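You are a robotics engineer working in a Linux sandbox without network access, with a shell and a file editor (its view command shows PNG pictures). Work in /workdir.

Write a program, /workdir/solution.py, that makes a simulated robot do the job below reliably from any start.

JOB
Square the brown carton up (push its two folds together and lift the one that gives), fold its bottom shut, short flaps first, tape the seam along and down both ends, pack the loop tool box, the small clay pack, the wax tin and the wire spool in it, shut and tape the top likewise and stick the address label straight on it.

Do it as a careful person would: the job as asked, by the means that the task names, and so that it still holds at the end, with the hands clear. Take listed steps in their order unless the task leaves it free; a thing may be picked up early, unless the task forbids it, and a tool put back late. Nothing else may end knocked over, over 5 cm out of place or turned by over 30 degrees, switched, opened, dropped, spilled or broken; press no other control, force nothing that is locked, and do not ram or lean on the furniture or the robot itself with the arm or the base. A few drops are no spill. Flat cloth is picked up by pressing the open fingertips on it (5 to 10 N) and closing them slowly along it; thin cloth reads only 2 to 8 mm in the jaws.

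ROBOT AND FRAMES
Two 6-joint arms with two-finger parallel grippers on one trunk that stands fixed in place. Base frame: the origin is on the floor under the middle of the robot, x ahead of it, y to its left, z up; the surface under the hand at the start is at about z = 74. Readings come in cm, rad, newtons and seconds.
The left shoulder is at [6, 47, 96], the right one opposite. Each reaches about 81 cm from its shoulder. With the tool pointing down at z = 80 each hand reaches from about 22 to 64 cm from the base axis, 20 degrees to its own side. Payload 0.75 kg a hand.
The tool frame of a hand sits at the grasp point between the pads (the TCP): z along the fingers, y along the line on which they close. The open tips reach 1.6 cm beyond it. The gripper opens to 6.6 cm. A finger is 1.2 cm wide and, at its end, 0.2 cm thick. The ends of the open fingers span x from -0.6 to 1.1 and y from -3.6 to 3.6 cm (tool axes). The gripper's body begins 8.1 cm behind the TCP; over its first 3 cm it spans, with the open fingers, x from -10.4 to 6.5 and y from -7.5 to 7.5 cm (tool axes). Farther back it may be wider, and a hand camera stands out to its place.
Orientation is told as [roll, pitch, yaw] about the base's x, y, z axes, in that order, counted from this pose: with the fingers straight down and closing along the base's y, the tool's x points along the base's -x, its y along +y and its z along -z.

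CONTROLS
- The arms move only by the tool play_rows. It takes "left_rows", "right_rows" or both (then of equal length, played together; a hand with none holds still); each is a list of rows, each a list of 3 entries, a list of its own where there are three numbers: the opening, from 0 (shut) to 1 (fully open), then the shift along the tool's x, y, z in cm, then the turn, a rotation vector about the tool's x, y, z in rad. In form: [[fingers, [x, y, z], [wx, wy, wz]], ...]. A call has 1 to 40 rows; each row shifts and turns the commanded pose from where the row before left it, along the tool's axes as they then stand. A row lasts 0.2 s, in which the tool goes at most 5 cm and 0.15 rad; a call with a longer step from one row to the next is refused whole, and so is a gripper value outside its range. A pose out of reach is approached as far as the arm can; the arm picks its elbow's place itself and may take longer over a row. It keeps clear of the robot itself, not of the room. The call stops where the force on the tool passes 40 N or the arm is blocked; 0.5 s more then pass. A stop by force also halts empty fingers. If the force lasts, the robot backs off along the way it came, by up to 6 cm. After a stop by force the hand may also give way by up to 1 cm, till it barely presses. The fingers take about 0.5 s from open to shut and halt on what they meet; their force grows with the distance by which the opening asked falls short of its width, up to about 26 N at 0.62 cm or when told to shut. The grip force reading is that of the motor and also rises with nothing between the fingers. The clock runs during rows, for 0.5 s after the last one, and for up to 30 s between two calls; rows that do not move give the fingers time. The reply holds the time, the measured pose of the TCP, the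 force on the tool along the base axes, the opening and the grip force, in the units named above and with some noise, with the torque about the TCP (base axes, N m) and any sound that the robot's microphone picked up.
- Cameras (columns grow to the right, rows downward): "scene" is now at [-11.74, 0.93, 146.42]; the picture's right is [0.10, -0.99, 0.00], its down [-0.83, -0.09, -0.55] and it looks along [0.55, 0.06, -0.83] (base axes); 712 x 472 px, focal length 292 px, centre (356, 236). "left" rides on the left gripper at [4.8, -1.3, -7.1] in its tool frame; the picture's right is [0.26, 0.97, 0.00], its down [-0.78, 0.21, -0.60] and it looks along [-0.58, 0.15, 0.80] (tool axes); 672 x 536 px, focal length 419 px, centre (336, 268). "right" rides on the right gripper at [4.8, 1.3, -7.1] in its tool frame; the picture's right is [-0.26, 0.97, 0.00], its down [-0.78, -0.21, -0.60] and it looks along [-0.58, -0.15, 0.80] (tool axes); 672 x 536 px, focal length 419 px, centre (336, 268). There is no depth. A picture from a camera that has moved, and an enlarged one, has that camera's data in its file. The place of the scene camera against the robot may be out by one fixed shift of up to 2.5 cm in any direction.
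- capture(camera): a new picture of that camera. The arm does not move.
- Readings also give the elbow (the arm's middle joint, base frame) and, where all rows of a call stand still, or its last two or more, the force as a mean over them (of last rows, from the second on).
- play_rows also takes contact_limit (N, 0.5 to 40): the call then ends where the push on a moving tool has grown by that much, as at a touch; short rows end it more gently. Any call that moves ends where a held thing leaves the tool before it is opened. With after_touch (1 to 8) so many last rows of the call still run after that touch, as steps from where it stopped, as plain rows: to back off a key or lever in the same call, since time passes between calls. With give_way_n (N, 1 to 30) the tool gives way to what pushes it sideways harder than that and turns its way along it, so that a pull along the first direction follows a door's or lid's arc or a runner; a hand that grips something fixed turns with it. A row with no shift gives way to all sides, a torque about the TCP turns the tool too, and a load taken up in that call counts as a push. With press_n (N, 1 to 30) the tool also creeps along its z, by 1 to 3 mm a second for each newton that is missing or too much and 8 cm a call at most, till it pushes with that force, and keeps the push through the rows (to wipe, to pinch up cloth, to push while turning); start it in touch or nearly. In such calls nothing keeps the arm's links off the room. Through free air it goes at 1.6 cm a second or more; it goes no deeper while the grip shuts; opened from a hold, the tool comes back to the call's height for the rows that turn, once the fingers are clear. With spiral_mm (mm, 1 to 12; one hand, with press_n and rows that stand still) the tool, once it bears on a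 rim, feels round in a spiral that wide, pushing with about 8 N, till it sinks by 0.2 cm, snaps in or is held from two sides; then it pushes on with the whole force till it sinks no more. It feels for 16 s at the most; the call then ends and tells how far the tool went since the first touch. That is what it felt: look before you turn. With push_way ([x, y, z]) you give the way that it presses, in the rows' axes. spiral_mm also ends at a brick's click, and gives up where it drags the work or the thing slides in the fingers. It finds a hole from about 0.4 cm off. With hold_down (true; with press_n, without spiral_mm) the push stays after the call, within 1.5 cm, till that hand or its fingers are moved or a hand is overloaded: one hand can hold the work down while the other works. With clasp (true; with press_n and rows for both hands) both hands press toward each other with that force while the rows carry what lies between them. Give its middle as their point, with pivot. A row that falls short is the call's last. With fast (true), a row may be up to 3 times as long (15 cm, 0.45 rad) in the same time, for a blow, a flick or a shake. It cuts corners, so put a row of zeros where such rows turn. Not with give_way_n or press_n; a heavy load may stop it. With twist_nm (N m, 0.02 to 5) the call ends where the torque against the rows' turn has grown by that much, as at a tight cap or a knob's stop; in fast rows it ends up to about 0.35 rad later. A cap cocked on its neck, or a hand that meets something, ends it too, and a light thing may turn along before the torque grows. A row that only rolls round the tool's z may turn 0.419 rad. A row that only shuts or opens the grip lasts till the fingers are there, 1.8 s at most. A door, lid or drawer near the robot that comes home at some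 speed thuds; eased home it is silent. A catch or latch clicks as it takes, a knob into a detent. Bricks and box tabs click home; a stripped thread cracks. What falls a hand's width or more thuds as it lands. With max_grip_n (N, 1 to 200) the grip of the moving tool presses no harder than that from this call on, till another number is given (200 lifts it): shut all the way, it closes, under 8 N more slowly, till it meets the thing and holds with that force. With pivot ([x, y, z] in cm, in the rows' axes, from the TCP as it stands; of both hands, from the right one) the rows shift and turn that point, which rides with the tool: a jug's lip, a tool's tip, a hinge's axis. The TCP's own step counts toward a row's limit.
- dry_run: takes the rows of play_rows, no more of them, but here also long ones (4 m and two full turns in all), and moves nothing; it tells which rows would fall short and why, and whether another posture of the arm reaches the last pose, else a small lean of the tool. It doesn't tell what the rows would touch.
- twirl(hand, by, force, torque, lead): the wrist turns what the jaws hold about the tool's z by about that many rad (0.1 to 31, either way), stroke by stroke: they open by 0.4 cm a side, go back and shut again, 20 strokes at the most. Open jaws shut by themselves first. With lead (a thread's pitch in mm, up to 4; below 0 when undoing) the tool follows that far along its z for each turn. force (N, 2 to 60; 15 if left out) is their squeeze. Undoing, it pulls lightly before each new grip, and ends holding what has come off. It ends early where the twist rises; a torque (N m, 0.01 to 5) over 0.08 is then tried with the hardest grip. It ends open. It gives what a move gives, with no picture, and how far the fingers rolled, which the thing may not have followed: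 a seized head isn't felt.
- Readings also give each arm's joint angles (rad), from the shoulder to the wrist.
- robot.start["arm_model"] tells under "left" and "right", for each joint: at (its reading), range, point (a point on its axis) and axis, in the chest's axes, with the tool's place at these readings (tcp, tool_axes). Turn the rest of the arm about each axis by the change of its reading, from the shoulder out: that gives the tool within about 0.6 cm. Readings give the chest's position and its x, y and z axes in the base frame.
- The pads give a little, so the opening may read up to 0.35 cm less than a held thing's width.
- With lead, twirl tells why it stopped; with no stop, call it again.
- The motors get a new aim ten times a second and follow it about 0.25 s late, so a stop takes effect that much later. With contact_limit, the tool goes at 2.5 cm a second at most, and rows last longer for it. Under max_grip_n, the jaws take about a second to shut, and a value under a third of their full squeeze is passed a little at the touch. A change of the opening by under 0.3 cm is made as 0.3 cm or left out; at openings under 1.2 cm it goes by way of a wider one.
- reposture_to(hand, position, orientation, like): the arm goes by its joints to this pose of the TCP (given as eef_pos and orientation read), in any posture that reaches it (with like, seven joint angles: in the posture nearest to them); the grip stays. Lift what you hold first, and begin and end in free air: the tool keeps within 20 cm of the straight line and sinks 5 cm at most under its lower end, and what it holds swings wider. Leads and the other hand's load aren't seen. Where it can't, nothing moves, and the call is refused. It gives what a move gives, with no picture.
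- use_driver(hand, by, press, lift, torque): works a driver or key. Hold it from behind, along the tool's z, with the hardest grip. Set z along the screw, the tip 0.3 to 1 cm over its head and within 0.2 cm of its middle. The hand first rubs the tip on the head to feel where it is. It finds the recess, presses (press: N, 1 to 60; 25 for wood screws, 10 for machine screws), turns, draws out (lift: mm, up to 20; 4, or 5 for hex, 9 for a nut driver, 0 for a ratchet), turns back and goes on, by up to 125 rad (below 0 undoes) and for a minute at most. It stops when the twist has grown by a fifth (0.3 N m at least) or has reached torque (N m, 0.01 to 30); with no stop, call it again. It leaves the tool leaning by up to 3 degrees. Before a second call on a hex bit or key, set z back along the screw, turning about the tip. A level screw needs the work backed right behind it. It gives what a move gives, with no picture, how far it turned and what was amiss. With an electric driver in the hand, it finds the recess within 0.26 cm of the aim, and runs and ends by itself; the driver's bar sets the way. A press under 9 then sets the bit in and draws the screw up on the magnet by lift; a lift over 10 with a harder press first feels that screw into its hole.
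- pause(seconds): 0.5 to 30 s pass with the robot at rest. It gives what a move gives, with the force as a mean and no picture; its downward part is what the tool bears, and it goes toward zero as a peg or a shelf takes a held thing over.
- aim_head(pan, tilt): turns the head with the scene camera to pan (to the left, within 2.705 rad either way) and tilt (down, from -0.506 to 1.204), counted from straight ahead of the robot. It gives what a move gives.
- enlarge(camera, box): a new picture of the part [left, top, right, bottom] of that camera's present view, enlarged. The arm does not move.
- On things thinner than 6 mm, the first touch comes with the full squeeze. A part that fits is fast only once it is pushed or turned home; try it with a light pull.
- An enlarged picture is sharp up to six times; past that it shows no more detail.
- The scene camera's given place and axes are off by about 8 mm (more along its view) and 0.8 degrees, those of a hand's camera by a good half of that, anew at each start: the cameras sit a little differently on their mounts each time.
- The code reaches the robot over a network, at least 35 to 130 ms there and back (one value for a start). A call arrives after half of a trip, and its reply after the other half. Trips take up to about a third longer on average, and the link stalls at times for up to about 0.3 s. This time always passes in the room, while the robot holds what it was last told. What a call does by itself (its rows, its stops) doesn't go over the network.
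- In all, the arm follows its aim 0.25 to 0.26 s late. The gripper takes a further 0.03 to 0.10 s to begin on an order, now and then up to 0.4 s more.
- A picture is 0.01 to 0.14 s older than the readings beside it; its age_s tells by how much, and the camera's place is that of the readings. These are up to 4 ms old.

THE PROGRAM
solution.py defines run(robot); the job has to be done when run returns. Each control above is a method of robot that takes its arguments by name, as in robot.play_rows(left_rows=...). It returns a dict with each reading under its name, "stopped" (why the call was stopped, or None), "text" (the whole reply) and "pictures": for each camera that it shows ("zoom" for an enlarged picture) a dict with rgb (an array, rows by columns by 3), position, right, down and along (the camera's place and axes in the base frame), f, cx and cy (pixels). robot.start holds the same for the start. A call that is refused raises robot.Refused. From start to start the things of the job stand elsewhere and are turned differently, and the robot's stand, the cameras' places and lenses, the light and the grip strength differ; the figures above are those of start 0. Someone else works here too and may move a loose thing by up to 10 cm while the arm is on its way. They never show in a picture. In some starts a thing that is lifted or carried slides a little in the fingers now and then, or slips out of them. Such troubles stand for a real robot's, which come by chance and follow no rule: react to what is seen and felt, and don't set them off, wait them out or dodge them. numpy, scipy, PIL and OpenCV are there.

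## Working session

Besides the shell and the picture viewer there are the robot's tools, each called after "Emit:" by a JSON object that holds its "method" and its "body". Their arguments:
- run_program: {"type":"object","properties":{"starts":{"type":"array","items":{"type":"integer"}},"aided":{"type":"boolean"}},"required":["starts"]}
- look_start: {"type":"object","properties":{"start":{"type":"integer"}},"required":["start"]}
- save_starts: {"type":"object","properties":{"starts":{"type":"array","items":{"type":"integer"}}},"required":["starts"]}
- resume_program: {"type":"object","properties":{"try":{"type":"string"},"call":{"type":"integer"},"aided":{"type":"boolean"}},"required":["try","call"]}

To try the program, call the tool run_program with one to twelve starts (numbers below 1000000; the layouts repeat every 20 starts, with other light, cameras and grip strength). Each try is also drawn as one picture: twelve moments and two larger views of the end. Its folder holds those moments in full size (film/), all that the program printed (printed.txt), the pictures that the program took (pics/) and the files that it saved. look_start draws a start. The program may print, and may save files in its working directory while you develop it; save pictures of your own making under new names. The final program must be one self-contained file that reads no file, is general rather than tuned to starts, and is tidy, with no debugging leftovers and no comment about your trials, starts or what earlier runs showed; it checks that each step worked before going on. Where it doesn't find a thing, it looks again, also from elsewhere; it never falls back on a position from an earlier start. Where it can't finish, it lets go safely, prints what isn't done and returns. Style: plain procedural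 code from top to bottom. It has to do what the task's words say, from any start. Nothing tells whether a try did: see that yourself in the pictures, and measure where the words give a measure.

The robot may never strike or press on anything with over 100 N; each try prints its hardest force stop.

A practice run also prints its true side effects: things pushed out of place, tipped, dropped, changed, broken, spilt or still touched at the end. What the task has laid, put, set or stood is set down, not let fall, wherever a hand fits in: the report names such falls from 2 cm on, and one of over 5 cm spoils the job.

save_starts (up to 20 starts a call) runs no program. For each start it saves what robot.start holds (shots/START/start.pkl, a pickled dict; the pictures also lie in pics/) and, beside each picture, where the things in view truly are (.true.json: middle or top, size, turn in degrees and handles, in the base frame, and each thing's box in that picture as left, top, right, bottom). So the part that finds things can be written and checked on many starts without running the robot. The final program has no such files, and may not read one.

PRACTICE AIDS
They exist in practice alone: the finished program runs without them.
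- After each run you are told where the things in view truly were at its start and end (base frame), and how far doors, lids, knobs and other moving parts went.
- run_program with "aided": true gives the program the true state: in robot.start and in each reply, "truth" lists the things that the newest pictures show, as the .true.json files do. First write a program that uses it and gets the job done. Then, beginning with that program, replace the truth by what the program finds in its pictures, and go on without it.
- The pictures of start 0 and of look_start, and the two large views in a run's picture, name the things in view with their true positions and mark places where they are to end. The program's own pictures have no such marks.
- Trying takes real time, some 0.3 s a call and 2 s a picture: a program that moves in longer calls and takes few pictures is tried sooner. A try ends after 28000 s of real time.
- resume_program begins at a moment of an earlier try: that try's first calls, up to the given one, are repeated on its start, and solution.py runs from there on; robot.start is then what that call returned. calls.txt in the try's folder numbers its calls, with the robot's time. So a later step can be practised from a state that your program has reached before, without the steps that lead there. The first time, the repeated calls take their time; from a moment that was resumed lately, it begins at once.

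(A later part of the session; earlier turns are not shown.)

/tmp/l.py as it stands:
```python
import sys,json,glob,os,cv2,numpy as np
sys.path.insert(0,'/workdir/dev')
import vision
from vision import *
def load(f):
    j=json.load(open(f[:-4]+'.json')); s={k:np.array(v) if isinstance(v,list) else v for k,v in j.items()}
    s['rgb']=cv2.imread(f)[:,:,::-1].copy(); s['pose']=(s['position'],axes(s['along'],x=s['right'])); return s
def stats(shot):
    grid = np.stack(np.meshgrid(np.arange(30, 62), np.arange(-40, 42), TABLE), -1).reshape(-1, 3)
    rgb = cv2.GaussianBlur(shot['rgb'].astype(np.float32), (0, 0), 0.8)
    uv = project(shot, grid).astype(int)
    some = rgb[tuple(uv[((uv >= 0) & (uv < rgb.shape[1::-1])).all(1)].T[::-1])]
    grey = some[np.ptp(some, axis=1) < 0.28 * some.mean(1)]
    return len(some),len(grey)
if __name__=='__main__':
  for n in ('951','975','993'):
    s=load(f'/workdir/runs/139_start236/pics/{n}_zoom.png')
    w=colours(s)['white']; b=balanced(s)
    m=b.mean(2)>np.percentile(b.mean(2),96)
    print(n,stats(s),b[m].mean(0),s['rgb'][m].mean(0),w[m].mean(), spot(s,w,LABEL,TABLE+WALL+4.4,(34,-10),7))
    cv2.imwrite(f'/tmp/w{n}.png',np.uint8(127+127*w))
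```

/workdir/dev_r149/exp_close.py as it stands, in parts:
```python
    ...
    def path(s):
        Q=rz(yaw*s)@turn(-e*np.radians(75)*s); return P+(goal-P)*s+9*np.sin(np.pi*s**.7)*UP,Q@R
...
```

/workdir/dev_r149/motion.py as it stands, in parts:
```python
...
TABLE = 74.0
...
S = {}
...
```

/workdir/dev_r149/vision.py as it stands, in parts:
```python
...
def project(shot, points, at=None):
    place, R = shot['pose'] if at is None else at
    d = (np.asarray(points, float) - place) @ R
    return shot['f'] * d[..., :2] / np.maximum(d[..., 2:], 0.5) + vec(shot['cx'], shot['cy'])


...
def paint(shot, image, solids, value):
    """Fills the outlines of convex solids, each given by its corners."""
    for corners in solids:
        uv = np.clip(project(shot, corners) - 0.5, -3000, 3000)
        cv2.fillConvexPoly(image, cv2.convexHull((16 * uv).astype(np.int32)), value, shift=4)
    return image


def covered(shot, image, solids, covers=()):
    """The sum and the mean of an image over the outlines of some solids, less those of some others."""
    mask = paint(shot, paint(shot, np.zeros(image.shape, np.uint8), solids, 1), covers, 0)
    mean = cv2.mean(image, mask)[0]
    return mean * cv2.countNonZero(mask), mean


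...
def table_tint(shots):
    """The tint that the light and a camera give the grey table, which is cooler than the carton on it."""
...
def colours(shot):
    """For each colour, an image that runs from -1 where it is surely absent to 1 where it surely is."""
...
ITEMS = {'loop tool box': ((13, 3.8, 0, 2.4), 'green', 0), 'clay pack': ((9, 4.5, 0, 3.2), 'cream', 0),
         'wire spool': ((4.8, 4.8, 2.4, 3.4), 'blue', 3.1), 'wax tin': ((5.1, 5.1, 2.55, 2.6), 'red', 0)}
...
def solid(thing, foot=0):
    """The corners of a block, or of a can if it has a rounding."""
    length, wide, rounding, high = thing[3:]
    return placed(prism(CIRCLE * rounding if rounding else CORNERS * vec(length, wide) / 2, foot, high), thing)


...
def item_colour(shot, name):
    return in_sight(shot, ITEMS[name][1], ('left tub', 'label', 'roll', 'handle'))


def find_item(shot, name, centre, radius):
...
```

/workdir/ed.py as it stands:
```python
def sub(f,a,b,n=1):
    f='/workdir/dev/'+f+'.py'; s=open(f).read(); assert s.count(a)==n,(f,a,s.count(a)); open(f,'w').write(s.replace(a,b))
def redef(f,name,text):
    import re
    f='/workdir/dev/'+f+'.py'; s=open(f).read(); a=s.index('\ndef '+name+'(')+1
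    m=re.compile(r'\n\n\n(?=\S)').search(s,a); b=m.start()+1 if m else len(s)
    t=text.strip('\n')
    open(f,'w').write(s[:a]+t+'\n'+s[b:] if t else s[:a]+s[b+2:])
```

```bash
cd /workdir && grep -n "def pack" -B2 -A48 solution.py | sed -n 1,140p; sed -n '/^def run/,$p' solution.py
```

```text
1770-# ---------------------------------------------------------------- making room
1771-
1772:def packing_station():
1773-    return S['station'] + vec(0, 3, -6.5)
1774-
1775-
1776:def packing_merit(name, place):
1777-    """The merit of the usual grasp when the carton stands ready to be packed."""
1778-    present, S['things']['carton'] = S['things']['carton'], (*packing_station(), 23, 23, 0, 17.5)
1779-    merit = best_grasp(name, place, [USUAL])[0]
1780-    S['things']['carton'] = present
1781-    return merit
1782-
1783-
1784-def out_of_the_way(thing):
1785-    """How far a thing keeps from the room that the work on the carton needs."""
1786-    return np.maximum(beside(S['room'], thing), S['room'][:, 2] - TABLE - thing[6]).min()
1787-
1788-
1789-def free_place(name, start, style):
1790-    """A place near by, out of the way of the work, where a held item can be set down and taken again."""
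1791-    size, choices = ITEMS[name][0], []
1792-    footprint = solid((0, 0, 0, *size)) - TABLE * UP if size[2] else lattice(*np.outer((*size[:2], 0), (-0.5, 0.5)), spacing=1.5)
1793-    tub = S['things'].get('left tub', (46, 37))
1794-    for place in lattice((S['edge'] + 4, 58), (12, tub[1] + 2), (0, 0), spacing=2):
1795-        for place in place + np.outer(range(0, 180, 180 if size[2] else 20), UP):
1796-            points = placed(footprint, place)
1797-            room = min(clearance(points, others(name)), points[:, 0].min() - S['edge'] + 1, out_of_the_way((*place, *size)) + 0.8)
1798-            if room > 1.8 and (place[0] < tub[0] or place[1] < tub[1] - 9):
1799-                choices.append((min(room, 4) - 0.04 * np.linalg.norm((place - start)[:2]), place))
1800-    for _, place in sorted(choices, key=first, reverse=True):
1801-        merit, place, _ = best_grasp(name, place, [style])
1802-        if min(merit, packing_merit(name, place)) > 0.9:
1803-            return place
1804-    return start
1805-
1806-
1807-def drag_item(robot, name):
1808-    """Draws an item a little way toward the left hand's easy reach, clear of the other things."""
1809-    def merit(way):
1810-        room = min(clearance(solid((*place + share * way, *ITEMS[name][0])), others(name)) for share in (0.5, 1))
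1811-        return min(room, 3) - 0.3 * np.linalg.norm((place + way)[:2] - (40, 24))
1812-
1813-    place = item_place(name)
1814-    drag(robot, 'left', name, max((8 * rz(angle)[:, 0] for angle in range(0, 360, 15)), key=merit))
1815-
1816-
1817-def shift_item(robot, name):
1818-    if best_grasp(name, item_place(name), all_styles(name))[0] < 0:
1819-        return drag_item(robot, name)
1820-    pick(robot, name, all_styles(name))
1821-    start, style = S['grasp']
1822-    goal = free_place(name, start, style)
1823-    room = min(clearance(np.vstack([solid((*place, *ITEMS[name][0])), hull(*in_hand(place, *style), 1)]) + 5 * UP, others(name))
1824-               for place in np.linspace(start, goal, 12))
--
2062-
2063-
2064:def pack(robot, name):
2065-    """Packs an item. If shadow hides it in there, it must have been held to the last, and the carton must not have moved."""
2066-    box = look_at_carton(robot, *ALL_FLAPS)
2067-    if not has_fallen_in(robot, name):
2068-        if best_grasp(name, item_place(name), [USUAL])[0] < 0:
2069-            shift_item(robot, name)
2070-            return False
2071-        pick(robot, name, [USUAL])
2072-        put_in(robot, name, box)
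2073-        if not shows_inside(robot, name) and np.linalg.norm(look_at_carton(robot, *ALL_FLAPS)[0] - box[0]) > 2:
2074-            return False
2075-    del S['things'][name]
2076-    return True
2077-
2078-
2079-# ---------------------------------------------------------------- the label
2080-
2081-def on_label(point, yaw, pitch, skew):
2082-    """The pose with the jaws flat on a point of the label, which runs on toward yaw and down by pitch."""
2083-    return at(point, rz(yaw) @ ry(pitch) @ rz(skew) @ axes([1, 0, 0], y=-UP))
2084-
2085-
2086-def at_label(skew, back=0, up=0, ahead=0):
2087-    """The pose for pinching the label's free end, with the hand skewed in its plane; or so far off it."""
2088-    place = S['things']['label'][:3]
2089-    point = vec(1.2 + skew / 130 - LABEL[0] / 2 + ahead, 0, LABEL[3] + up) - back * rz(skew)[:, 0]
2090-    return on_label(placed(point, place), place[2], 14, skew)
2091-
2092-
2093-def label_skew():
2094-    """The least skew at which the hand comes to the label clear of all else."""
2095-    def merit(skew):
2096-        path = [at_label(skew), at_label(skew, 3, 0.5), at_label(skew, 4, 4.5), at_label(skew, 0, 11, 2)]
2097-        room = min(clearance(hull(*point, 0.35), others('label', 'feeder')) for point in path)
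2098-        return min(room, 30 * ease('left', path, -1), 3) + skew / 100
2099-
2100-    return max(range(0, -46, -15), key=merit)
2101-
2102-
2103-def take_label(robot):
2104-    """Pinches the label's free end and peels it off upward."""
2105-    look_for_label(robot)
2106-    S['skew'] = skew = label_skew()
2107-    rebend(robot, 'left', *at_label(skew, 6, 17), -1)
2108-    S['left']['grip'] = 1
2109-    move(robot, 'left', *at_label(skew, 7, 11))
2110-    known = S['things']['label'][:2]
2111-    seen = spot_label(take(robot, 'left'), known, 12, LABEL[3], 0.15)
2112-    if seen is None or np.linalg.norm(seen[:2] - known) > 2:
def run(robot):
    begin(robot)
    for k, step in enumerate(STEPS):
        if not persist(robot, *step):
            print('Not done:', '; '.join(what for what, _, _ in STEPS[k:]))
            return
    print('The carton is packed, taped and labelled.')
```

```bash
cd /workdir && cp -r dev dev_r149b 2>/dev/null; python3 - <<'E'
from ed import *
redef('vision','table_pixels','''
def table_pixels(shot):
    """The smoothed picture, and its colours at a grid of places on the table that no item is known to hide."""
    grid = np.stack(np.meshgrid(np.arange(30, 62), np.arange(-40, 42), TABLE), -1).reshape(-1, 3)
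    rgb = cv2.GaussianBlur(shot['rgb'].astype(np.float32), (0, 0), 0.8)
    hidden = paint(shot, np.zeros(rgb.shape[:2], np.uint8), [solid(S['things'][name]) for name in ITEMS if name in S['things']], 1)
    uv = project(shot, grid).astype(int)
    pixels = tuple(uv[((uv >= 0) & (uv < rgb.shape[1::-1])).all(1)].T[::-1])
    return rgb, rgb[pixels][hidden[pixels] == 0]
''')
E
cat > /tmp/t.py <<'E'
import sys; sys.path.insert(0,'/tmp')
from l import *
P='/workdir/runs/149_start282/pics/'
fs=sorted([f for f in os.listdir(P) if f.endswith('left.png')],key=lambda f:int(f.split('_')[0]))
def L(f):
    s=load(P+f); s['camera']='left'; return s
S['things']={}
S['left']={'tint':table_tint([L(f) for f in fs[1:4]])}
S['stance']='lying'; S['edge']=29
out=[]
for a,b in (('539','545'),('568','574'),('596','602'),('625','629'),('652','659'),('681','686')):
    S['things']={'carton':(34,-10,0,20,20,0,10)}
    s=L(a+'_left.png')
    print(find_item(s,'clay pack',(36,36),12), np.round(S['things']['clay pack'][:3],1),end=' ')
    s=L(b+'_left.png')
    rgb,some=table_pixels(s)
    grey = some[np.ptp(some / S['left']['tint'], axis=1) < 0.2 * some.mean(1)]
    print(b,len(some),len(grey),np.percentile(grey.mean(1),[10,30,50,60,72,80,90]).round(),end=' ')
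    print(covered(s,item_colour(s,'clay pack'),[solid(S['things']['clay pack'])])[1])
    out.append(np.uint8(127+127*np.clip(colours(s)['cream'],-1,1)))
cv2.imwrite('/workdir/v/a.png',np.hstack(out)[::3,::3])
E
python3 /tmp/t.py
```

```text
True [36.4 36.6 75.9] 545 84 61 [ 21.  39.  50.  55.  60.  68. 137.] 0.6461670629748069
True [36.3 36.6 76.6] 574 84 59 [ 26.  44.  54.  60.  65.  80. 147.] 0.6511204534597248
True [36.3 36.6 76.6] 602 84 61 [ 25.  45.  58.  63.  68.  75. 143.] 0.6502898403416133
True [36.3 36.6 76.6] 629 84 63 [ 23.  41.  55.  59.  64.  71. 153.] 0.6614722220382888
True [36.3 36.6 76.6] 659 87 61 [ 26.  45.  55.  60.  64.  72. 128.] 0.6663175480490062
True [36.4 36.6 75.9] 686 84 60 [ 23.  42.  54.  59.  63.  72. 145.] 0.6396813710829751
```

```bash
cd /workdir && rm -rf dev_r149b && python3 build.py && diff sol_v5.py solution.py; cp solution.py sol_v6.py; python3 -m pyflakes solution.py 2>/dev/null | head; python3 -c "import solution; print('ok')"; awk 'length>140' solution.py | wc -l
```

```text
unused ['run'] twice set() lines 2262 longest 140
452c452
<     """The smoothed picture, and its colours at a grid of places on the table."""
---
>     """The smoothed picture, and its colours at a grid of places on the table that no item is known to hide."""
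454a455
>     hidden = paint(shot, np.zeros(rgb.shape[:2], np.uint8), [solid(S['things'][name]) for name in ITEMS if name in S['things']], 1)
456c457,458
<     return rgb, rgb[tuple(uv[((uv >= 0) & (uv < rgb.shape[1::-1])).all(1)].T[::-1])]
---
>     pixels = tuple(uv[((uv >= 0) & (uv < rgb.shape[1::-1])).all(1)].T[::-1])
>     return rgb, rgb[pixels][hidden[pixels] == 0]
ok
0
```

Emit:
{"method": "run_program", "body": {"starts": [282,302,304,305,307,308,310,312,313,314,316,317]}}

```text
start 282: the program ran to its end; ended at 1740 s after 860 calls; force stops 0; side effects: none; picture: runs/150_start282/film.png
truly, at the start (base frame, cm): brown carton middle [50.0, -13.1, 74.2], turned -114.0 degrees; loop tool box middle [50.3, 21.0, 75.2], turned 1.0 degrees; brown carton inside top [46.1, -11.4, 81.8], turned -114.0 degrees; small clay pack middle [46.2, 11.0, 75.6], turned 69.0 degrees; wax tin middle [44.5, 29.7, 75.3], turned -152.0 degrees; wire spool middle [63.4, 33.4, 75.7], turned -176.0 degrees; address label middle [63.4, 15.1, 81.5], turned -78.0 degrees; brown carton front bottom flap middle [42.1, -9.6, 74.2], turned to 0.0 degrees (shut 90.0, open 0.0); brown carton left bottom flap middle [43.9, -6.5, 74.8], turned to 0.0 degrees (shut 90.0, open 0.0); brown carton back bottom flap middle [36.0, -23.3, 75.1], turned to 0.0 degrees (shut 90.0, open 0.0); brown carton left wall middle [51.4, -9.9, 74.8], turned to 2.0 degrees (shut 90.0, open 0.0); lid middle [51.0, 42.5, 84.6], turned -90.0 degrees; brown carton back wall middle [43.9, -26.8, 75.1], turned to 178.0 degrees (shut 90.0, open 0.0); brown carton left top flap middle [58.9, -13.2, 74.8], turned to 0.0 degrees (shut 90.0, open 0.0); shellac tub middle [51.0, 42.5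, 79.4], turned -90.0 degrees; brown carton front top flap middle [57.9, -16.6, 74.2], turned to 0.0 degrees (shut 90.0, open 0.0)
truly, at the end (base frame, cm): brown carton middle [44.0, -8.2, 79.0], turned -76.0 degrees; address label middle [33.3, -11.6, 84.0], turned -166.0 degrees; lid middle [51.0, 42.5, 84.6], turned -90.0 degrees; lid middle [51.0, -72.0, 84.6], turned -90.0 degrees; shellac tub middle [51.0, 42.5, 79.4], turned -90.0 degrees
truly, parts that move: brown carton front bottom flap turns from 90 (shut) to 0 (open) degrees: 0 at the start, -25.6 to 90.6 on the way, 90 at the end; brown carton left bottom flap turns from 90 (shut) to 0 (open) degrees: 0 at the start, -1 to 162.9 on the way, 89.7 at the end; brown carton back bottom flap turns from 90 (shut) to 0 (open) degrees: 0 at the start, -24.7 to 90.5 on the way, 90 at the end; brown carton left wall turns from 90 (shut) to 0 (open) degrees: 2 at the start, 2 to 135 on the way, 87.8 at the end; brown carton back wall turns from 90 (shut) to 0 (open) degrees: 178 at the start, 45 to 178 on the way, 92.2 at the end; brown carton left top flap turns from 90 (shut) to 0 (open) degrees: 0 at the start, 0 to 164.6 on the way, 100 at the end; brown carton front top flap turns from 90 (shut) to 0 (open) degrees: 0 at the start, -38.4 to 90.6 on the way, 90.5 at the end; brown carton back top flap turns from 90 (shut) to 0 (open) degrees: 0 at the start, -38.1 to 90.7 on the way, 90.5 at the end
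The carton is packed, taped and labelled.

start 302: the program ran to its end; ended at 1770 s after 889 calls; force stops 0; side effects: none; picture: runs/150_start302/film.png
truly, at the start (base frame, cm): loop tool box middle [50.3, 21.0, 75.2], turned 1.0 degrees; brown carton inside top [46.1, -11.4, 81.8], turned -114.0 degrees; small clay pack middle [46.2, 11.0, 75.6], turned 69.0 degrees; wax tin middle [44.5, 29.7, 75.3], turned -152.0 degrees; wire spool middle [63.4, 33.4, 75.7], turned -176.0 degrees; address label middle [63.4, 15.1, 81.5], turned -78.0 degrees; brown carton back bottom flap middle [36.0, -23.3, 75.1], turned to 0.0 degrees (shut 90.0, open 0.0); brown carton front bottom flap middle [42.1, -9.6, 74.2], turned to 0.0 degrees (shut 90.0, open 0.0); brown carton left bottom flap middle [43.9, -6.5, 74.8], turned to 0.0 degrees (shut 90.0, open 0.0); brown carton back wall middle [43.9, -26.8, 75.1], turned to 178.0 degrees (shut 90.0, open 0.0); brown carton left wall middle [51.4, -9.9, 74.8], turned to 2.0 degrees (shut 90.0, open 0.0); brown carton back top flap middle [51.8, -30.3, 75.1], turned to 0.0 degrees (shut 90.0, open 0.0); brown carton front top flap middle [57.9, -16.6, 74.2], turned to 0.0 degrees (shut 90.0, open 0.0); brown carton left top flap middle [58.9, -13.2, 74.8], turned to 0.0 degrees (shut 90.0, open 0.0); lid middle [51.0, 42.5, 84.6], turned -90.0 degrees
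truly, at the end (base frame, cm): brown carton middle [44.0, -8.4, 79.0], turned -77.0 degrees; address label middle [33.5, -11.1, 84.0], turned -165.0 degrees; lid middle [51.0, 42.5, 84.6], turned -90.0 degrees; lid middle [51.0, -72.0, 84.6], turned -90.0 degrees; shellac tub middle [51.0, 42.5, 79.4], turned -90.0 degrees; clay slip tub middle [51.0, -72.0, 79.4], turned -90.0 degrees
truly, parts that move: brown carton back bottom flap turns from 90 (shut) to 0 (open) degrees: 0 at the start, -24.5 to 90.8 on the way, 90 at the end; brown carton front bottom flap turns from 90 (shut) to 0 (open) degrees: 0 at the start, -25.2 to 90.7 on the way, 90 at the end; brown carton left bottom flap turns from 90 (shut) to 0 (open) degrees: 0 at the start, 0 to 164.1 on the way, 89.7 at the end; brown carton back wall turns from 90 (shut) to 0 (open) degrees: 178 at the start, 45 to 178 on the way, 92.5 at the end; brown carton left wall turns from 90 (shut) to 0 (open) degrees: 2 at the start, 2 to 135 on the way, 87.5 at the end; brown carton back top flap turns from 90 (shut) to 0 (open) degrees: 0 at the start, -39.2 to 90.7 on the way, 90.5 at the end; brown carton front top flap turns from 90 (shut) to 0 (open) degrees: 0 at the start, -34.7 to 90.5 on the way, 90.4 at the end; brown carton left top flap turns from 90 (shut) to 0 (open) degrees: 0 at the start, 0 to 166.8 on the way, 96.8 at the end
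While trying to make room: the clay pack has been moved
While trying to pack the clay pack: the clay pack is not in the left hand
While trying to pack the clay pack: the clay pack is not in the left hand
The carton is packed, taped and labelled.

start 304: the program ran to its end; ended at 1713 s after 834 calls; force stops 0; side effects: none; picture: runs/150_start304/film.png
truly, at the start (base frame, cm): brown carton middle [36.7, -13.4, 74.2], turned -68.0 degrees; loop tool box middle [40.3, 20.0, 75.2], turned 6.0 degrees; brown carton inside top [32.8, -15.0, 81.8], turned -68.0 degrees; small clay pack middle [42.4, 32.2, 75.6], turned -3.0 degrees; wax tin middle [33.5, 11.7, 75.3], turned 110.0 degrees; wire spool middle [32.1, 27.7, 75.7], turned 2.0 degrees; address label middle [58.5, 19.2, 81.5], turned -104.0 degrees; brown carton left bottom flap middle [27.8, -13.3, 74.8], turned to 0.0 degrees (shut 90.0, open 0.0); brown carton left wall middle [35.4, -10.2, 74.8], turned to 2.0 degrees (shut 90.0, open 0.0); brown carton front bottom flap middle [28.7, -16.7, 74.2], turned to 0.0 degrees (shut 90.0, open 0.0); brown carton left top flap middle [43.0, -7.1, 74.8], turned to 0.0 degrees (shut 90.0, open 0.0); lid middle [46.0, 42.5, 84.6], turned -90.0 degrees; brown carton front top flap middle [44.7, -10.2, 74.2], turned to 0.0 degrees (shut 90.0, open 0.0); brown carton back bottom flap middle [34.4, -30.6, 75.1], turned to 0.0 degrees (shut 90.0, open 0.0); brown carton back wall middle [42.4, -27.3, 75.1], turned to 178.0 degrees (shut 90.0, open 0.0); shellac tub middle [46.0, 42.5, 79.4], turned -90.0 degrees
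truly, at the end (base frame, cm): brown carton middle [40.8, -8.8, 79.0], turned -76.0 degrees; address label middle [30.5, -11.2, 84.0], turned -166.0 degrees; lid middle [46.0, 42.5, 84.6], turned -90.0 degrees; lid middle [46.0, -72.0, 84.6], turned -90.0 degrees; shellac tub middle [46.0, 42.5, 79.4], turned -90.0 degrees; clay slip tub middle [46.0, -72.0, 79.4], turned -90.0 degrees; red tape gun middle [48.4, -48.6, 76.9], turned 7.0 degrees
truly, parts that move: brown carton left bottom flap turns from 90 (shut) to 0 (open) degrees: 0 at the start, -1 to 161.7 on the way, 89.7 at the end; brown carton left wall turns from 90 (shut) to 0 (open) degrees: 2 at the start, 2 to 135 on the way, 89.1 at the end; brown carton front bottom flap turns from 90 (shut) to 0 (open) degrees: 0 at the start, -26 to 90.7 on the way, 90 at the end; brown carton left top flap turns from 90 (shut) to 0 (open) degrees: 0 at the start, -0.7 to 145.2 on the way, 92.2 at the end; brown carton front top flap turns from 90 (shut) to 0 (open) degrees: 0 at the start, -37.7 to 90.6 on the way, 90.4 at the end; brown carton back bottom flap turns from 90 (shut) to 0 (open) degrees: 0 at the start, -24 to 90.7 on the way, 90 at the end; brown carton back wall turns from 90 (shut) to 0 (open) degrees: 178 at the start, 45 to 178 on the way, 90.9 at the end; brown carton back top flap turns from 90 (shut) to 0 (open) degrees: 0 at the start, -39.6 to 90.7 on the way, 90.5 at the end
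The carton is packed, taped and labelled.

start 305: the program ran to its end; ended at 1610 s after 786 calls; force stops 0; side effects: none; picture: runs/150_start305/film.png
truly, at the start (base frame, cm): loop tool box middle [42.8, 19.4, 75.2], turned -95.0 degrees; brown carton inside top [34.9, -7.8, 81.8], turned -69.0 degrees; small clay pack middle [29.7, 13.9, 75.6], turned 61.0 degrees; wax tin middle [33.9, 30.2, 75.3], turned -60.0 degrees; wire spool middle [53.4, 39.9, 75.7], turned 54.0 degrees; address label middle [54.7, 15.0, 81.5], turned -67.0 degrees; lid middle [41.0, 47.5, 84.6], turned -90.0 degrees; shellac tub middle [41.0, 47.5, 79.4], turned -90.0 degrees; brown carton left wall middle [37.5, -3.0, 74.8], turned to 2.0 degrees (shut 90.0, open 0.0); brown carton left bottom flap middle [29.8, -6.0, 74.8], turned to 0.0 degrees (shut 90.0, open 0.0); brown carton front bottom flap middle [30.7, -9.4, 74.2], turned to 0.0 degrees (shut 90.0, open 0.0); label feeder middle [57.0, 16.1, 77.7], turned -67.0 degrees; brown carton left top flap middle [45.2, 0.0, 74.8], turned to 0.0 degrees (shut 90.0, open 0.0); brown carton front top flap middle [46.8, -3.1, 74.2], turned to 0.0 degrees (shut 90.0, open 0.0); brown carton back wall middle [44.2, -20.2, 75.1], turned to 178.0 degrees (shut 90.0, open 0.0); brown carton back bottom flap middle [36.2, -23.4, 75.1], turned to 0.0 degrees (shut 90.0, open 0.0)
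truly, at the end (base frame, cm): brown carton middle [40.6, -7.9, 79.0], turned -77.0 degrees; address label middle [30.1, -10.7, 84.0], turned -166.0 degrees; lid middle [41.0, 47.5, 84.6], turned -90.0 degrees; lid middle [41.0, -67.0, 84.6], turned -90.0 degrees; shellac tub middle [41.0, 47.5, 79.4], turned -90.0 degrees; clay slip tub middle [41.0, -67.0, 79.4], turned -90.0 degrees; red tape gun middle [43.4, -43.1, 76.9], turned 8.0 degrees
truly, parts that move: brown carton left wall turns from 90 (shut) to 0 (open) degrees: 2 at the start, 2 to 135 on the way, 87.4 at the end; brown carton left bottom flap turns from 90 (shut) to 0 (open) degrees: 0 at the start, -1 to 165 on the way, 89.7 at the end; brown carton front bottom flap turns from 90 (shut) to 0 (open) degrees: 0 at the start, -25.3 to 90.6 on the way, 90 at the end; brown carton left top flap turns from 90 (shut) to 0 (open) degrees: 0 at the start, 0 to 162.9 on the way, 97.4 at the end; brown carton front top flap turns from 90 (shut) to 0 (open) degrees: 0 at the start, -44.1 to 90.5 on the way, 90.5 at the end; brown carton back wall turns from 90 (shut) to 0 (open) degrees: 178 at the start, 45 to 178 on the way, 92.6 at the end; brown carton back bottom flap turns from 90 (shut) to 0 (open) degrees: 0 at the start, -25.7 to 90.5 on the way, 90 at the end; brown carton back top flap turns from 90 (shut) to 0 (open) degrees: 0 at the start, -47.6 to 90.6 on the way, 90.4 at the end
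The carton is packed, taped and labelled.

start 307: the program ran to its end; ended at 1688 s after 836 calls; force stops 0; side effects: none; picture: runs/150_start307/film.png
truly, at the start (base frame, cm): brown carton middle [40.6, -8.0, 74.2], turned -65.0 degrees; loop tool box middle [40.3, 17.1, 75.2], turned -104.0 degrees; brown carton inside top [36.8, -9.8, 81.8], turned -65.0 degrees; small clay pack middle [50.1, 35.8, 75.6], turned -172.0 degrees; wax tin middle [29.6, 9.2, 75.3], turned 97.0 degrees; wire spool middle [30.0, 25.2, 75.7], turned -90.0 degrees; address label middle [53.6, 18.5, 81.5], turned -54.0 degrees; label feeder middle [55.7, 20.1, 77.7], turned -54.0 degrees; lid middle [41.0, 47.5, 84.6], turned -90.0 degrees; brown carton left bottom flap middle [31.7, -8.3, 74.8], turned to 0.0 degrees (shut 90.0, open 0.0); brown carton front bottom flap middle [32.8, -11.7, 74.2], turned to 0.0 degrees (shut 90.0, open 0.0); brown carton left wall middle [39.1, -4.9, 74.8], turned to 2.0 degrees (shut 90.0, open 0.0); brown carton left top flap middle [46.6, -1.4, 74.8], turned to 0.0 degrees (shut 90.0, open 0.0); shellac tub middle [41.0, 47.5, 79.4], turned -90.0 degrees; brown carton back bottom flap middle [39.1, -25.3, 75.1], turned to 0.0 degrees (shut 90.0, open 0.0); brown carton front top flap middle [48.4, -4.4, 74.2], turned to 0.0 degrees (shut 90.0, open 0.0)
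truly, at the end (base frame, cm): brown carton middle [40.6, -8.5, 79.0], turned -75.0 degrees; address label middle [30.0, -10.6, 84.0], turned -165.0 degrees; lid middle [41.0, 47.5, 84.6], turned -90.0 degrees; lid middle [41.0, -67.0, 84.6], turned -90.0 degrees; shellac tub middle [41.0, 47.5, 79.4], turned -90.0 degrees; clay slip tub middle [41.0, -67.0, 79.4], turned -90.0 degrees; red tape gun middle [43.7, -43.0, 76.9], turned 7.0 degrees
truly, parts that move: brown carton left bottom flap turns from 90 (shut) to 0 (open) degrees: 0 at the start, 0 to 160.4 on the way, 89.7 at the end; brown carton front bottom flap turns from 90 (shut) to 0 (open) degrees: 0 at the start, -24.8 to 91 on the way, 90 at the end; brown carton left wall turns from 90 (shut) to 0 (open) degrees: 2 at the start, 2 to 135 on the way, 89.4 at the end; brown carton left top flap turns from 90 (shut) to 0 (open) degrees: 0 at the start, 0 to 163.2 on the way, 94.9 at the end; brown carton back bottom flap turns from 90 (shut) to 0 (open) degrees: 0 at the start, -25.6 to 90.9 on the way, 90 at the end; brown carton front top flap turns from 90 (shut) to 0 (open) degrees: 0 at the start, -38.7 to 90.6 on the way, 90.4 at the end; brown carton back wall turns from 90 (shut) to 0 (open) degrees: 178 at the start, 45 to 178 on the way, 90.6 at the end; brown carton back top flap turns from 90 (shut) to 0 (open) degrees: 0 at the start, -46.2 to 90.5 on the way, 90.4 at the end
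While trying to make room: the loop tool box has been moved
The carton is packed, taped and labelled.

start 308: the program ran to its end; ended at 2337 s after 1188 calls; force stops 0; side effects: none; picture: runs/150_start308/film.png
truly, at the start (base frame, cm): brown carton middle [40.3, -16.3, 74.2], turned -86.0 degrees; loop tool box middle [48.5, 5.4, 75.2], turned 103.0 degrees; brown carton inside top [36.1, -16.6, 81.8], turned -86.0 degrees; small clay pack middle [30.3, 6.2, 75.6], turned -55.0 degrees; wax tin middle [55.2, 26.5, 75.3], turned -163.0 degrees; wire spool middle [44.1, 20.2, 75.7], turned -122.0 degrees; address label middle [57.2, 7.3, 81.5], turned -95.0 degrees; brown carton left bottom flap middle [31.9, -13.4, 74.8], turned to 0.0 degrees (shut 90.0, open 0.0); brown carton front bottom flap middle [31.7, -16.9, 74.2], turned to 0.0 degrees (shut 90.0, open 0.0); brown carton left wall middle [40.1, -12.8, 74.8], turned to 2.0 degrees (shut 90.0, open 0.0); brown carton back bottom flap middle [32.9, -31.9, 75.1], turned to 0.0 degrees (shut 90.0, open 0.0); brown carton back wall middle [41.5, -31.2, 75.1], turned to 178.0 degrees (shut 90.0, open 0.0); brown carton left top flap middle [48.3, -12.1, 74.8], turned to 0.0 degrees (shut 90.0, open 0.0); brown carton front top flap middle [48.9, -15.6, 74.2], turned to 0.0 degrees (shut 90.0, open 0.0); lid middle [41.0, 37.5, 84.6], turned -90.0 degrees; brown carton back top flap middle [50.1, -30.6, 75.1], turned to 0.0 degrees (shut 90.0, open 0.0)
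truly, at the end (base frame, cm): brown carton middle [41.1, -8.8, 79.0], turned -76.0 degrees; address label middle [30.7, -10.9, 84.0], turned -166.0 degrees; lid middle [41.0, 37.5, 84.6], turned -90.0 degrees; lid middle [41.5, -79.7, 84.6], turned -81.0 degrees; red tape gun middle [43.5, -53.1, 76.9], turned 7.0 degrees; shellac tub middle [41.0, 37.5, 79.4], turned -90.0 degrees; clay slip tub middle [41.5, -79.7, 79.4], turned -81.0 degrees
truly, parts that move: brown carton left bottom flap turns from 90 (shut) to 0 (open) degrees: 0 at the start, -1.1 to 162.6 on the way, 89.7 at the end; brown carton front bottom flap turns from 90 (shut) to 0 (open) degrees: 0 at the start, -25.3 to 90.8 on the way, 90 at the end; brown carton left wall turns from 90 (shut) to 0 (open) degrees: 2 at the start, 2 to 135 on the way, 87.4 at the end; brown carton back bottom flap turns from 90 (shut) to 0 (open) degrees: 0 at the start, -24.4 to 90.7 on the way, 90 at the end; brown carton back wall turns from 90 (shut) to 0 (open) degrees: 178 at the start, 45 to 178 on the way, 92.6 at the end; brown carton left top flap turns from 90 (shut) to 0 (open) degrees: 0 at the start, 0 to 165.1 on the way, 100.2 at the end; brown carton front top flap turns from 90 (shut) to 0 (open) degrees: 0 at the start, -50.6 to 90.6 on the way, 90.5 at the end; brown carton back top flap turns from 90 (shut) to 0 (open) degrees: 0 at the start, -47 to 90.6 on the way, 90.4 at the end
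While trying to tape the bottom: the tape gun has slid in the jaws
While trying to tape the bottom: the tape gun has slid in the jaws
While trying to tape the bottom: the tape gun has slid in the jaws
The carton is packed, taped and labelled.

start 310: the program ran to its end; ended at 1634 s after 803 calls; force stops 0; side effects: none; picture: runs/150_start310/film.png
truly, at the start (base frame, cm): loop tool box middle [42.5, 21.7, 75.2], turned -135.0 degrees; brown carton inside top [43.7, -3.4, 81.8], turned -142.0 degrees; small clay pack middle [34.4, 9.8, 75.6], turned -152.0 degrees; wax tin middle [29.3, 34.7, 75.3], turned 20.0 degrees; wire spool middle [39.2, 32.2, 75.7], turned -14.0 degrees; address label middle [56.8, 20.9, 81.5], turned -91.0 degrees; lid middle [41.0, 47.5, 84.6], turned -90.0 degrees; shellac tub middle [41.0, 47.5, 79.4], turned -90.0 degrees; brown carton back bottom flap middle [29.2, -9.2, 75.1], turned to 0.0 degrees (shut 90.0, open 0.0); brown carton front bottom flap middle [41.0, 0.0, 74.2], turned to 0.0 degrees (shut 90.0, open 0.0); brown carton left bottom flap middle [44.0, 1.9, 74.8], turned to 0.0 degrees (shut 90.0, open 0.0); brown carton back wall middle [34.5, -16.0, 75.1], turned to 178.0 degrees (shut 90.0, open 0.0); brown carton left wall middle [49.1, -4.6, 74.8], turned to 2.0 degrees (shut 90.0, open 0.0); label feeder middle [59.4, 20.9, 77.7], turned -91.0 degrees; brown carton back top flap middle [39.8, -22.8, 75.1], turned to 0.0 degrees (shut 90.0, open 0.0); brown carton front top flap middle [51.7, -13.6, 74.2], turned to 0.0 degrees (shut 90.0, open 0.0)
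truly, at the end (base frame, cm): brown carton middle [41.5, -9.0, 79.0], turned -77.0 degrees; address label middle [30.6, -11.0, 84.0], turned -168.0 degrees; lid middle [41.0, 47.5, 84.6], turned -90.0 degrees; lid middle [41.0, -67.0, 84.6], turned -90.0 degrees; shellac tub middle [41.0, 47.5, 79.4], turned -90.0 degrees; clay slip tub middle [41.0, -67.0, 79.4], turned -90.0 degrees; red tape gun middle [43.6, -43.0, 76.9], turned 6.0 degrees
truly, parts that move: brown carton back bottom flap turns from 90 (shut) to 0 (open) degrees: 0 at the start, -24.5 to 90.5 on the way, 90 at the end; brown carton front bottom flap turns from 90 (shut) to 0 (open) degrees: 0 at the start, -25.5 to 90.6 on the way, 90 at the end; brown carton left bottom flap turns from 90 (shut) to 0 (open) degrees: 0 at the start, 0 to 156 on the way, 89.7 at the end; brown carton back wall turns from 90 (shut) to 0 (open) degrees: 178 at the start, 45 to 178 on the way, 89.4 at the end; brown carton left wall turns from 90 (shut) to 0 (open) degrees: 2 at the start, 2 to 135 on the way, 90.6 at the end; brown carton back top flap turns from 90 (shut) to 0 (open) degrees: 0 at the start, -40.7 to 90.6 on the way, 90.4 at the end; brown carton front top flap turns from 90 (shut) to 0 (open) degrees: 0 at the start, -39.6 to 90.4 on the way, 90.4 at the end; brown carton left top flap turns from 90 (shut) to 0 (open) degrees: 0 at the start, -0.1 to 145.3 on the way, 90.8 at the end
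The carton is packed, taped and labelled.

start 312: the program ran to its end; ended at 1663 s after 836 calls; force stops 0; side effects: none; picture: runs/150_start312/film.png
truly, at the start (base frame, cm): brown carton middle [46.8, -9.1, 74.2], turned -77.0 degrees; loop tool box middle [45.8, 16.2, 75.2], turned 32.0 degrees; brown carton inside top [42.7, -10.0, 81.8], turned -77.0 degrees; small clay pack middle [32.6, 15.7, 75.6], turned 1.0 degrees; wax tin middle [33.3, 30.4, 75.3], turned -177.0 degrees; wire spool middle [54.8, 31.3, 75.7], turned -152.0 degrees; address label middle [59.9, 14.2, 81.5], turned -76.0 degrees; brown carton left bottom flap middle [38.0, -7.5, 74.8], turned to 0.0 degrees (shut 90.0, open 0.0); brown carton front bottom flap middle [38.4, -11.0, 74.2], turned to 0.0 degrees (shut 90.0, open 0.0); brown carton left wall middle [46.0, -5.7, 74.8], turned to 2.0 degrees (shut 90.0, open 0.0); brown carton back bottom flap middle [41.7, -25.6, 75.1], turned to 0.0 degrees (shut 90.0, open 0.0); brown carton left top flap middle [54.1, -3.8, 74.8], turned to 0.0 degrees (shut 90.0, open 0.0); lid middle [46.0, 47.5, 84.6], turned -90.0 degrees; brown carton front top flap middle [55.2, -7.2, 74.2], turned to 0.0 degrees (shut 90.0, open 0.0); brown carton back wall middle [50.1, -23.7, 75.1], turned to 178.0 degrees (shut 90.0, open 0.0); shellac tub middle [46.0, 47.5, 79.4], turned -90.0 degrees
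truly, at the end (base frame, cm): brown carton middle [41.0, -8.2, 79.0], turned -76.0 degrees; address label middle [30.0, -11.1, 84.0], turned -166.0 degrees; lid middle [46.0, 47.5, 84.6], turned -90.0 degrees; lid middle [46.0, -67.0, 84.6], turned -90.0 degrees; shellac tub middle [46.0, 47.5, 79.4], turned -90.0 degrees; clay slip tub middle [46.0, -67.0, 79.4], turned -90.0 degrees; red tape gun middle [48.5, -43.5, 76.9], turned 6.0 degrees
truly, parts that move: brown carton left bottom flap turns from 90 (shut) to 0 (open) degrees: 0 at the start, 0 to 157.2 on the way, 89.7 at the end; brown carton front bottom flap turns from 90 (shut) to 0 (open) degrees: 0 at the start, -24.4 to 90.4 on the way, 90 at the end; brown carton left wall turns from 90 (shut) to 0 (open) degrees: 2 at the start, 2 to 135 on the way, 87.4 at the end; brown carton back bottom flap turns from 90 (shut) to 0 (open) degrees: 0 at the start, -24.2 to 90.6 on the way, 90 at the end; brown carton left top flap turns from 90 (shut) to 0 (open) degrees: 0 at the start, -1.5 to 159 on the way, 91.9 at the end; brown carton front top flap turns from 90 (shut) to 0 (open) degrees: 0 at the start, -35.1 to 90.4 on the way, 90.3 at the end; brown carton back wall turns from 90 (shut) to 0 (open) degrees: 178 at the start, 45 to 178 on the way, 92.6 at the end; brown carton back top flap turns from 90 (shut) to 0 (open) degrees: 0 at the start, -44.9 to 90.6 on the way, 90.5 at the end
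The carton is packed, taped and labelled.

start 313: the program ran to its end; ended at 1581 s after 761 calls; force stops 0; side effects: none; picture: runs/150_start313/film.png
truly, at the start (base frame, cm): brown carton middle [42.2, -6.5, 74.2], turned -59.0 degrees; loop tool box middle [55.9, 34.5, 75.2], turned 171.0 degrees; brown carton inside top [38.6, -8.6, 81.8], turned -59.0 degrees; small clay pack middle [44.7, 14.4, 75.6], turned 60.0 degrees; wax tin middle [33.1, 19.7, 75.3], turned -53.0 degrees; wire spool middle [32.7, 39.3, 75.7], turned 145.0 degrees; address label middle [60.5, 21.2, 81.5], turned -94.0 degrees; brown carton left bottom flap middle [33.3, -7.7, 74.8], turned to 0.0 degrees (shut 90.0, open 0.0); lid middle [46.0, 47.5, 84.6], turned -90.0 degrees; brown carton front bottom flap middle [34.8, -10.9, 74.2], turned to 0.0 degrees (shut 90.0, open 0.0); brown carton left wall middle [40.4, -3.5, 74.8], turned to 2.0 degrees (shut 90.0, open 0.0); shellac tub middle [46.0, 47.5, 79.4], turned -90.0 degrees; brown carton left top flap middle [47.5, 0.7, 74.8], turned to 0.0 degrees (shut 90.0, open 0.0); brown carton front top flap middle [49.6, -2.1, 74.2], turned to 0.0 degrees (shut 90.0, open 0.0); brown carton back bottom flap middle [42.4, -23.8, 75.1], turned to 0.0 degrees (shut 90.0, open 0.0); brown carton back wall middle [49.8, -19.4, 75.1], turned to 178.0 degrees (shut 90.0, open 0.0)
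truly, at the end (base frame, cm): brown carton middle [40.4, -8.8, 79.0], turned -77.0 degrees; address label middle [30.3, -12.0, 84.0], turned -166.0 degrees; lid middle [46.0, 47.5, 84.6], turned -90.0 degrees; lid middle [46.0, -67.0, 84.6], turned -90.0 degrees; shellac tub middle [46.0, 47.5, 79.4], turned -90.0 degrees; clay slip tub middle [46.0, -67.0, 79.4], turned -90.0 degrees; red tape gun middle [48.5, -43.0, 76.9], turned 6.0 degrees
truly, parts that move: brown carton left bottom flap turns from 90 (shut) to 0 (open) degrees: 0 at the start, 0 to 162.4 on the way, 89.7 at the end; brown carton front bottom flap turns from 90 (shut) to 0 (open) degrees: 0 at the start, -25.4 to 90.5 on the way, 90 at the end; brown carton left wall turns from 90 (shut) to 0 (open) degrees: 2 at the start, 2 to 135 on the way, 87.5 at the end; brown carton left top flap turns from 90 (shut) to 0 (open) degrees: 0 at the start, 0 to 161.1 on the way, 97.8 at the end; brown carton front top flap turns from 90 (shut) to 0 (open) degrees: 0 at the start, -40.2 to 90.5 on the way, 90.5 at the end; brown carton back bottom flap turns from 90 (shut) to 0 (open) degrees: 0 at the start, -24.8 to 90.6 on the way, 90 at the end; brown carton back wall turns from 90 (shut) to 0 (open) degrees: 178 at the start, 45 to 178 on the way, 92.5 at the end; brown carton back top flap turns from 90 (shut) to 0 (open) degrees: 0 at the start, -42.3 to 90.6 on the way, 90.5 at the end
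The carton is packed, taped and labelled.

start 314: the program ran to its end; ended at 1606 s after 789 calls; force stops 0; side effects: none; picture: runs/150_start314/film.png
truly, at the start (base frame, cm): brown carton middle [46.0, -9.5, 74.2], turned -90.0 degrees; loop tool box middle [48.0, 8.7, 75.2], turned -117.0 degrees; brown carton inside top [41.8, -9.5, 81.8], turned -90.0 degrees; small clay pack middle [34.1, 19.3, 75.6], turned 75.0 degrees; wax tin middle [48.3, 25.1, 75.3], turned -25.0 degrees; wire spool middle [32.4, 31.4, 75.7], turned 81.0 degrees; address label middle [58.0, 15.0, 81.5], turned -90.0 degrees; lid middle [46.0, 42.5, 84.6], turned -90.0 degrees; shellac tub middle [46.0, 42.5, 79.4], turned -90.0 degrees; brown carton front bottom flap middle [37.4, -9.5, 74.2], turned to 0.0 degrees (shut 90.0, open 0.0); brown carton left bottom flap middle [37.8, -6.0, 74.8], turned to 0.0 degrees (shut 90.0, open 0.0); brown carton back bottom flap middle [37.4, -24.5, 75.1], turned to 0.0 degrees (shut 90.0, open 0.0); brown carton left wall middle [46.0, -6.0, 74.8], turned to 2.0 degrees (shut 90.0, open 0.0); label feeder middle [60.6, 15.0, 77.7], turned -90.0 degrees; brown carton back wall middle [46.0, -24.5, 75.1], turned to 178.0 degrees (shut 90.0, open 0.0); brown carton left top flap middle [54.2, -6.0, 74.8], turned to 0.0 degrees (shut 90.0, open 0.0)
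truly, at the end (base frame, cm): brown carton middle [40.4, -8.4, 79.0], turned -77.0 degrees; address label middle [29.6, -11.3, 84.0], turned -167.0 degrees; lid middle [46.0, 42.5, 84.6], turned -90.0 degrees; lid middle [46.0, -72.0, 84.6], turned -90.0 degrees; shellac tub middle [46.0, 42.5, 79.4], turned -90.0 degrees; clay slip tub middle [46.0, -72.0, 79.4], turned -90.0 degrees; red tape gun middle [49.1, -48.6, 76.9], turned 6.0 degrees
truly, parts that move: brown carton front bottom flap turns from 90 (shut) to 0 (open) degrees: 0 at the start, -26.2 to 90.5 on the way, 90 at the end; brown carton left bottom flap turns from 90 (shut) to 0 (open) degrees: 0 at the start, 0 to 172 on the way, 89.7 at the end; brown carton back bottom flap turns from 90 (shut) to 0 (open) degrees: 0 at the start, -25.1 to 90.8 on the way, 90 at the end; brown carton left wall turns from 90 (shut) to 0 (open) degrees: 2 at the start, 2 to 135 on the way, 88.3 at the end; brown carton back wall turns from 90 (shut) to 0 (open) degrees: 178 at the start, 45 to 178 on the way, 91.7 at the end; brown carton left top flap turns from 90 (shut) to 0 (open) degrees: 0 at the start, 0 to 166.5 on the way, 97 at the end; brown carton front top flap turns from 90 (shut) to 0 (open) degrees: 0 at the start, -35.5 to 90.6 on the way, 90.5 at the end; brown carton back top flap turns from 90 (shut) to 0 (open) degrees: 0 at the start, -40.4 to 90.8 on the way, 90.7 at the end
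The carton is packed, taped and labelled.

start 316: the program ran to its end; ended at 1641 s after 819 calls; force stops 0; side effects: none; picture: runs/150_start316/film.png
truly, at the start (base frame, cm): loop tool box middle [35.3, 19.6, 75.2], turned -62.0 degrees; brown carton inside top [52.4, -10.9, 81.8], turned -141.0 degrees; small clay pack middle [34.8, 6.3, 75.6], turned -125.0 degrees; wax tin middle [56.8, 24.6, 75.3], turned -112.0 degrees; wire spool middle [32.6, 32.6, 75.7], turned 42.0 degrees; address label middle [47.0, 12.8, 81.5], turned -105.0 degrees; lid middle [46.0, 42.5, 84.6], turned -90.0 degrees; label feeder middle [49.5, 12.1, 77.7], turned -105.0 degrees; shellac tub middle [46.0, 42.5, 79.4], turned -90.0 degrees; brown carton back bottom flap middle [37.9, -16.8, 75.1], turned to 0.0 degrees (shut 90.0, open 0.0); brown carton right bottom flap middle [35.4, -19.3, 74.4], turned to -0.0 degrees (shut 90.0, open 0.0); brown carton back wall middle [43.3, -23.6, 75.1], turned to 178.0 degrees (shut 90.0, open 0.0); brown carton left bottom flap middle [52.6, -5.6, 74.8], turned to 0.0 degrees (shut 90.0, open 0.0); brown carton front bottom flap middle [49.6, -7.5, 74.2], turned to 0.0 degrees (shut 90.0, open 0.0); brown carton back top flap middle [48.7, -30.3, 75.1], turned to 0.0 degrees (shut 90.0, open 0.0); brown carton left wall middle [57.7, -12.0, 74.8], turned to 2.0 degrees (shut 90.0, open 0.0)
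truly, at the end (base frame, cm): brown carton middle [40.8, -7.7, 79.0], turned -76.0 degrees; address label middle [30.3, -10.9, 84.0], turned -166.0 degrees; lid middle [46.0, 42.5, 84.6], turned -90.0 degrees; lid middle [46.0, -72.0, 84.6], turned -90.0 degrees; shellac tub middle [46.0, 42.5, 79.4], turned -90.0 degrees; clay slip tub middle [46.0, -72.0, 79.4], turned -90.0 degrees; red tape gun middle [48.9, -48.1, 76.9], turned 6.0 degrees
truly, parts that move: brown carton back bottom flap turns from 90 (shut) to 0 (open) degrees: 0 at the start, -25 to 90.8 on the way, 90 at the end; brown carton right bottom flap turns from 90 (shut) to 0 (open) degrees: -0 at the start, -0 to 169.1 on the way, 89.7 at the end; brown carton back wall turns from 90 (shut) to 0 (open) degrees: 178 at the start, 45 to 178 on the way, 91.8 at the end; brown carton left bottom flap turns from 90 (shut) to 0 (open) degrees: 0 at the start, 0 to 171.2 on the way, 89.7 at the end; brown carton front bottom flap turns from 90 (shut) to 0 (open) degrees: 0 at the start, -25.9 to 91 on the way, 90 at the end; brown carton back top flap turns from 90 (shut) to 0 (open) degrees: 0 at the start, -42.9 to 90.6 on the way, 90.4 at the end; brown carton left wall turns from 90 (shut) to 0 (open) degrees: 2 at the start, 2 to 135 on the way, 88.2 at the end; brown carton right wall turns from 90 (shut) to 0 (open) degrees: 2 at the start, 2 to 97 on the way, 88.2 at the end
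The carton is packed, taped and labelled.

start 317: the program ran to its end; ended at 1688 s after 808 calls; force stops 0; side effects: none; picture: runs/150_start317/film.png
truly, at the start (base frame, cm): brown carton middle [45.6, -11.7, 74.2], turned -98.0 degrees; loop tool box middle [46.5, 9.3, 75.2], turned 88.0 degrees; brown carton inside top [41.4, -11.1, 81.8], turned -98.0 degrees; small clay pack middle [35.8, 16.9, 75.6], turned -118.0 degrees; wax tin middle [32.1, 35.3, 75.3], turned -13.0 degrees; wire spool middle [54.0, 28.0, 75.7], turned 33.0 degrees; address label middle [57.4, 12.9, 81.5], turned -70.0 degrees; lid middle [46.0, 42.5, 84.6], turned -90.0 degrees; shellac tub middle [46.0, 42.5, 79.4], turned -90.0 degrees; brown carton left bottom flap middle [37.9, -7.1, 74.8], turned to 0.0 degrees (shut 90.0, open 0.0); brown carton front bottom flap middle [37.0, -10.5, 74.2], turned to 0.0 degrees (shut 90.0, open 0.0); label feeder middle [59.8, 13.8, 77.7], turned -70.0 degrees; brown carton left wall middle [46.1, -8.2, 74.8], turned to 2.0 degrees (shut 90.0, open 0.0); brown carton back bottom flap middle [35.0, -25.3, 75.1], turned to 0.0 degrees (shut 90.0, open 0.0); brown carton back wall middle [43.5, -26.5, 75.1], turned to 178.0 degrees (shut 90.0, open 0.0); brown carton left top flap middle [54.2, -9.3, 74.8], turned to 0.0 degrees (shut 90.0, open 0.0)
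truly, at the end (base frame, cm): brown carton middle [40.4, -8.5, 79.0], turned -76.0 degrees; address label middle [30.1, -10.9, 84.0], turned -165.0 degrees; lid middle [46.0, 42.5, 84.6], turned -90.0 degrees; lid middle [46.0, -72.0, 84.6], turned -90.0 degrees; shellac tub middle [46.0, 42.5, 79.4], turned -90.0 degrees; clay slip tub middle [46.0, -72.0, 79.4], turned -90.0 degrees; red tape gun middle [49.3, -48.4, 76.9], turned 6.0 degrees
truly, parts that move: brown carton left bottom flap turns from 90 (shut) to 0 (open) degrees: 0 at the start, 0 to 161.1 on the way, 89.7 at the end; brown carton front bottom flap turns from 90 (shut) to 0 (open) degrees: 0 at the start, -26.3 to 90.5 on the way, 90 at the end; brown carton left wall turns from 90 (shut) to 0 (open) degrees: 2 at the start, 2 to 135 on the way, 87.4 at the end; brown carton back bottom flap turns from 90 (shut) to 0 (open) degrees: 0 at the start, -24.8 to 90.7 on the way, 90 at the end; brown carton back wall turns from 90 (shut) to 0 (open) degrees: 178 at the start, 45 to 178 on the way, 92.6 at the end; brown carton left top flap turns from 90 (shut) to 0 (open) degrees: 0 at the start, 0 to 163.2 on the way, 97.8 at the end; brown carton front top flap turns from 90 (shut) to 0 (open) degrees: 0 at the start, -40.4 to 90.5 on the way, 90.4 at the end; brown carton right bottom flap turns from 90 (shut) to 0 (open) degrees: -0 at the start, -0 to 169.5 on the way, 89.7 at the end
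The carton is packed, taped and labelled.
```

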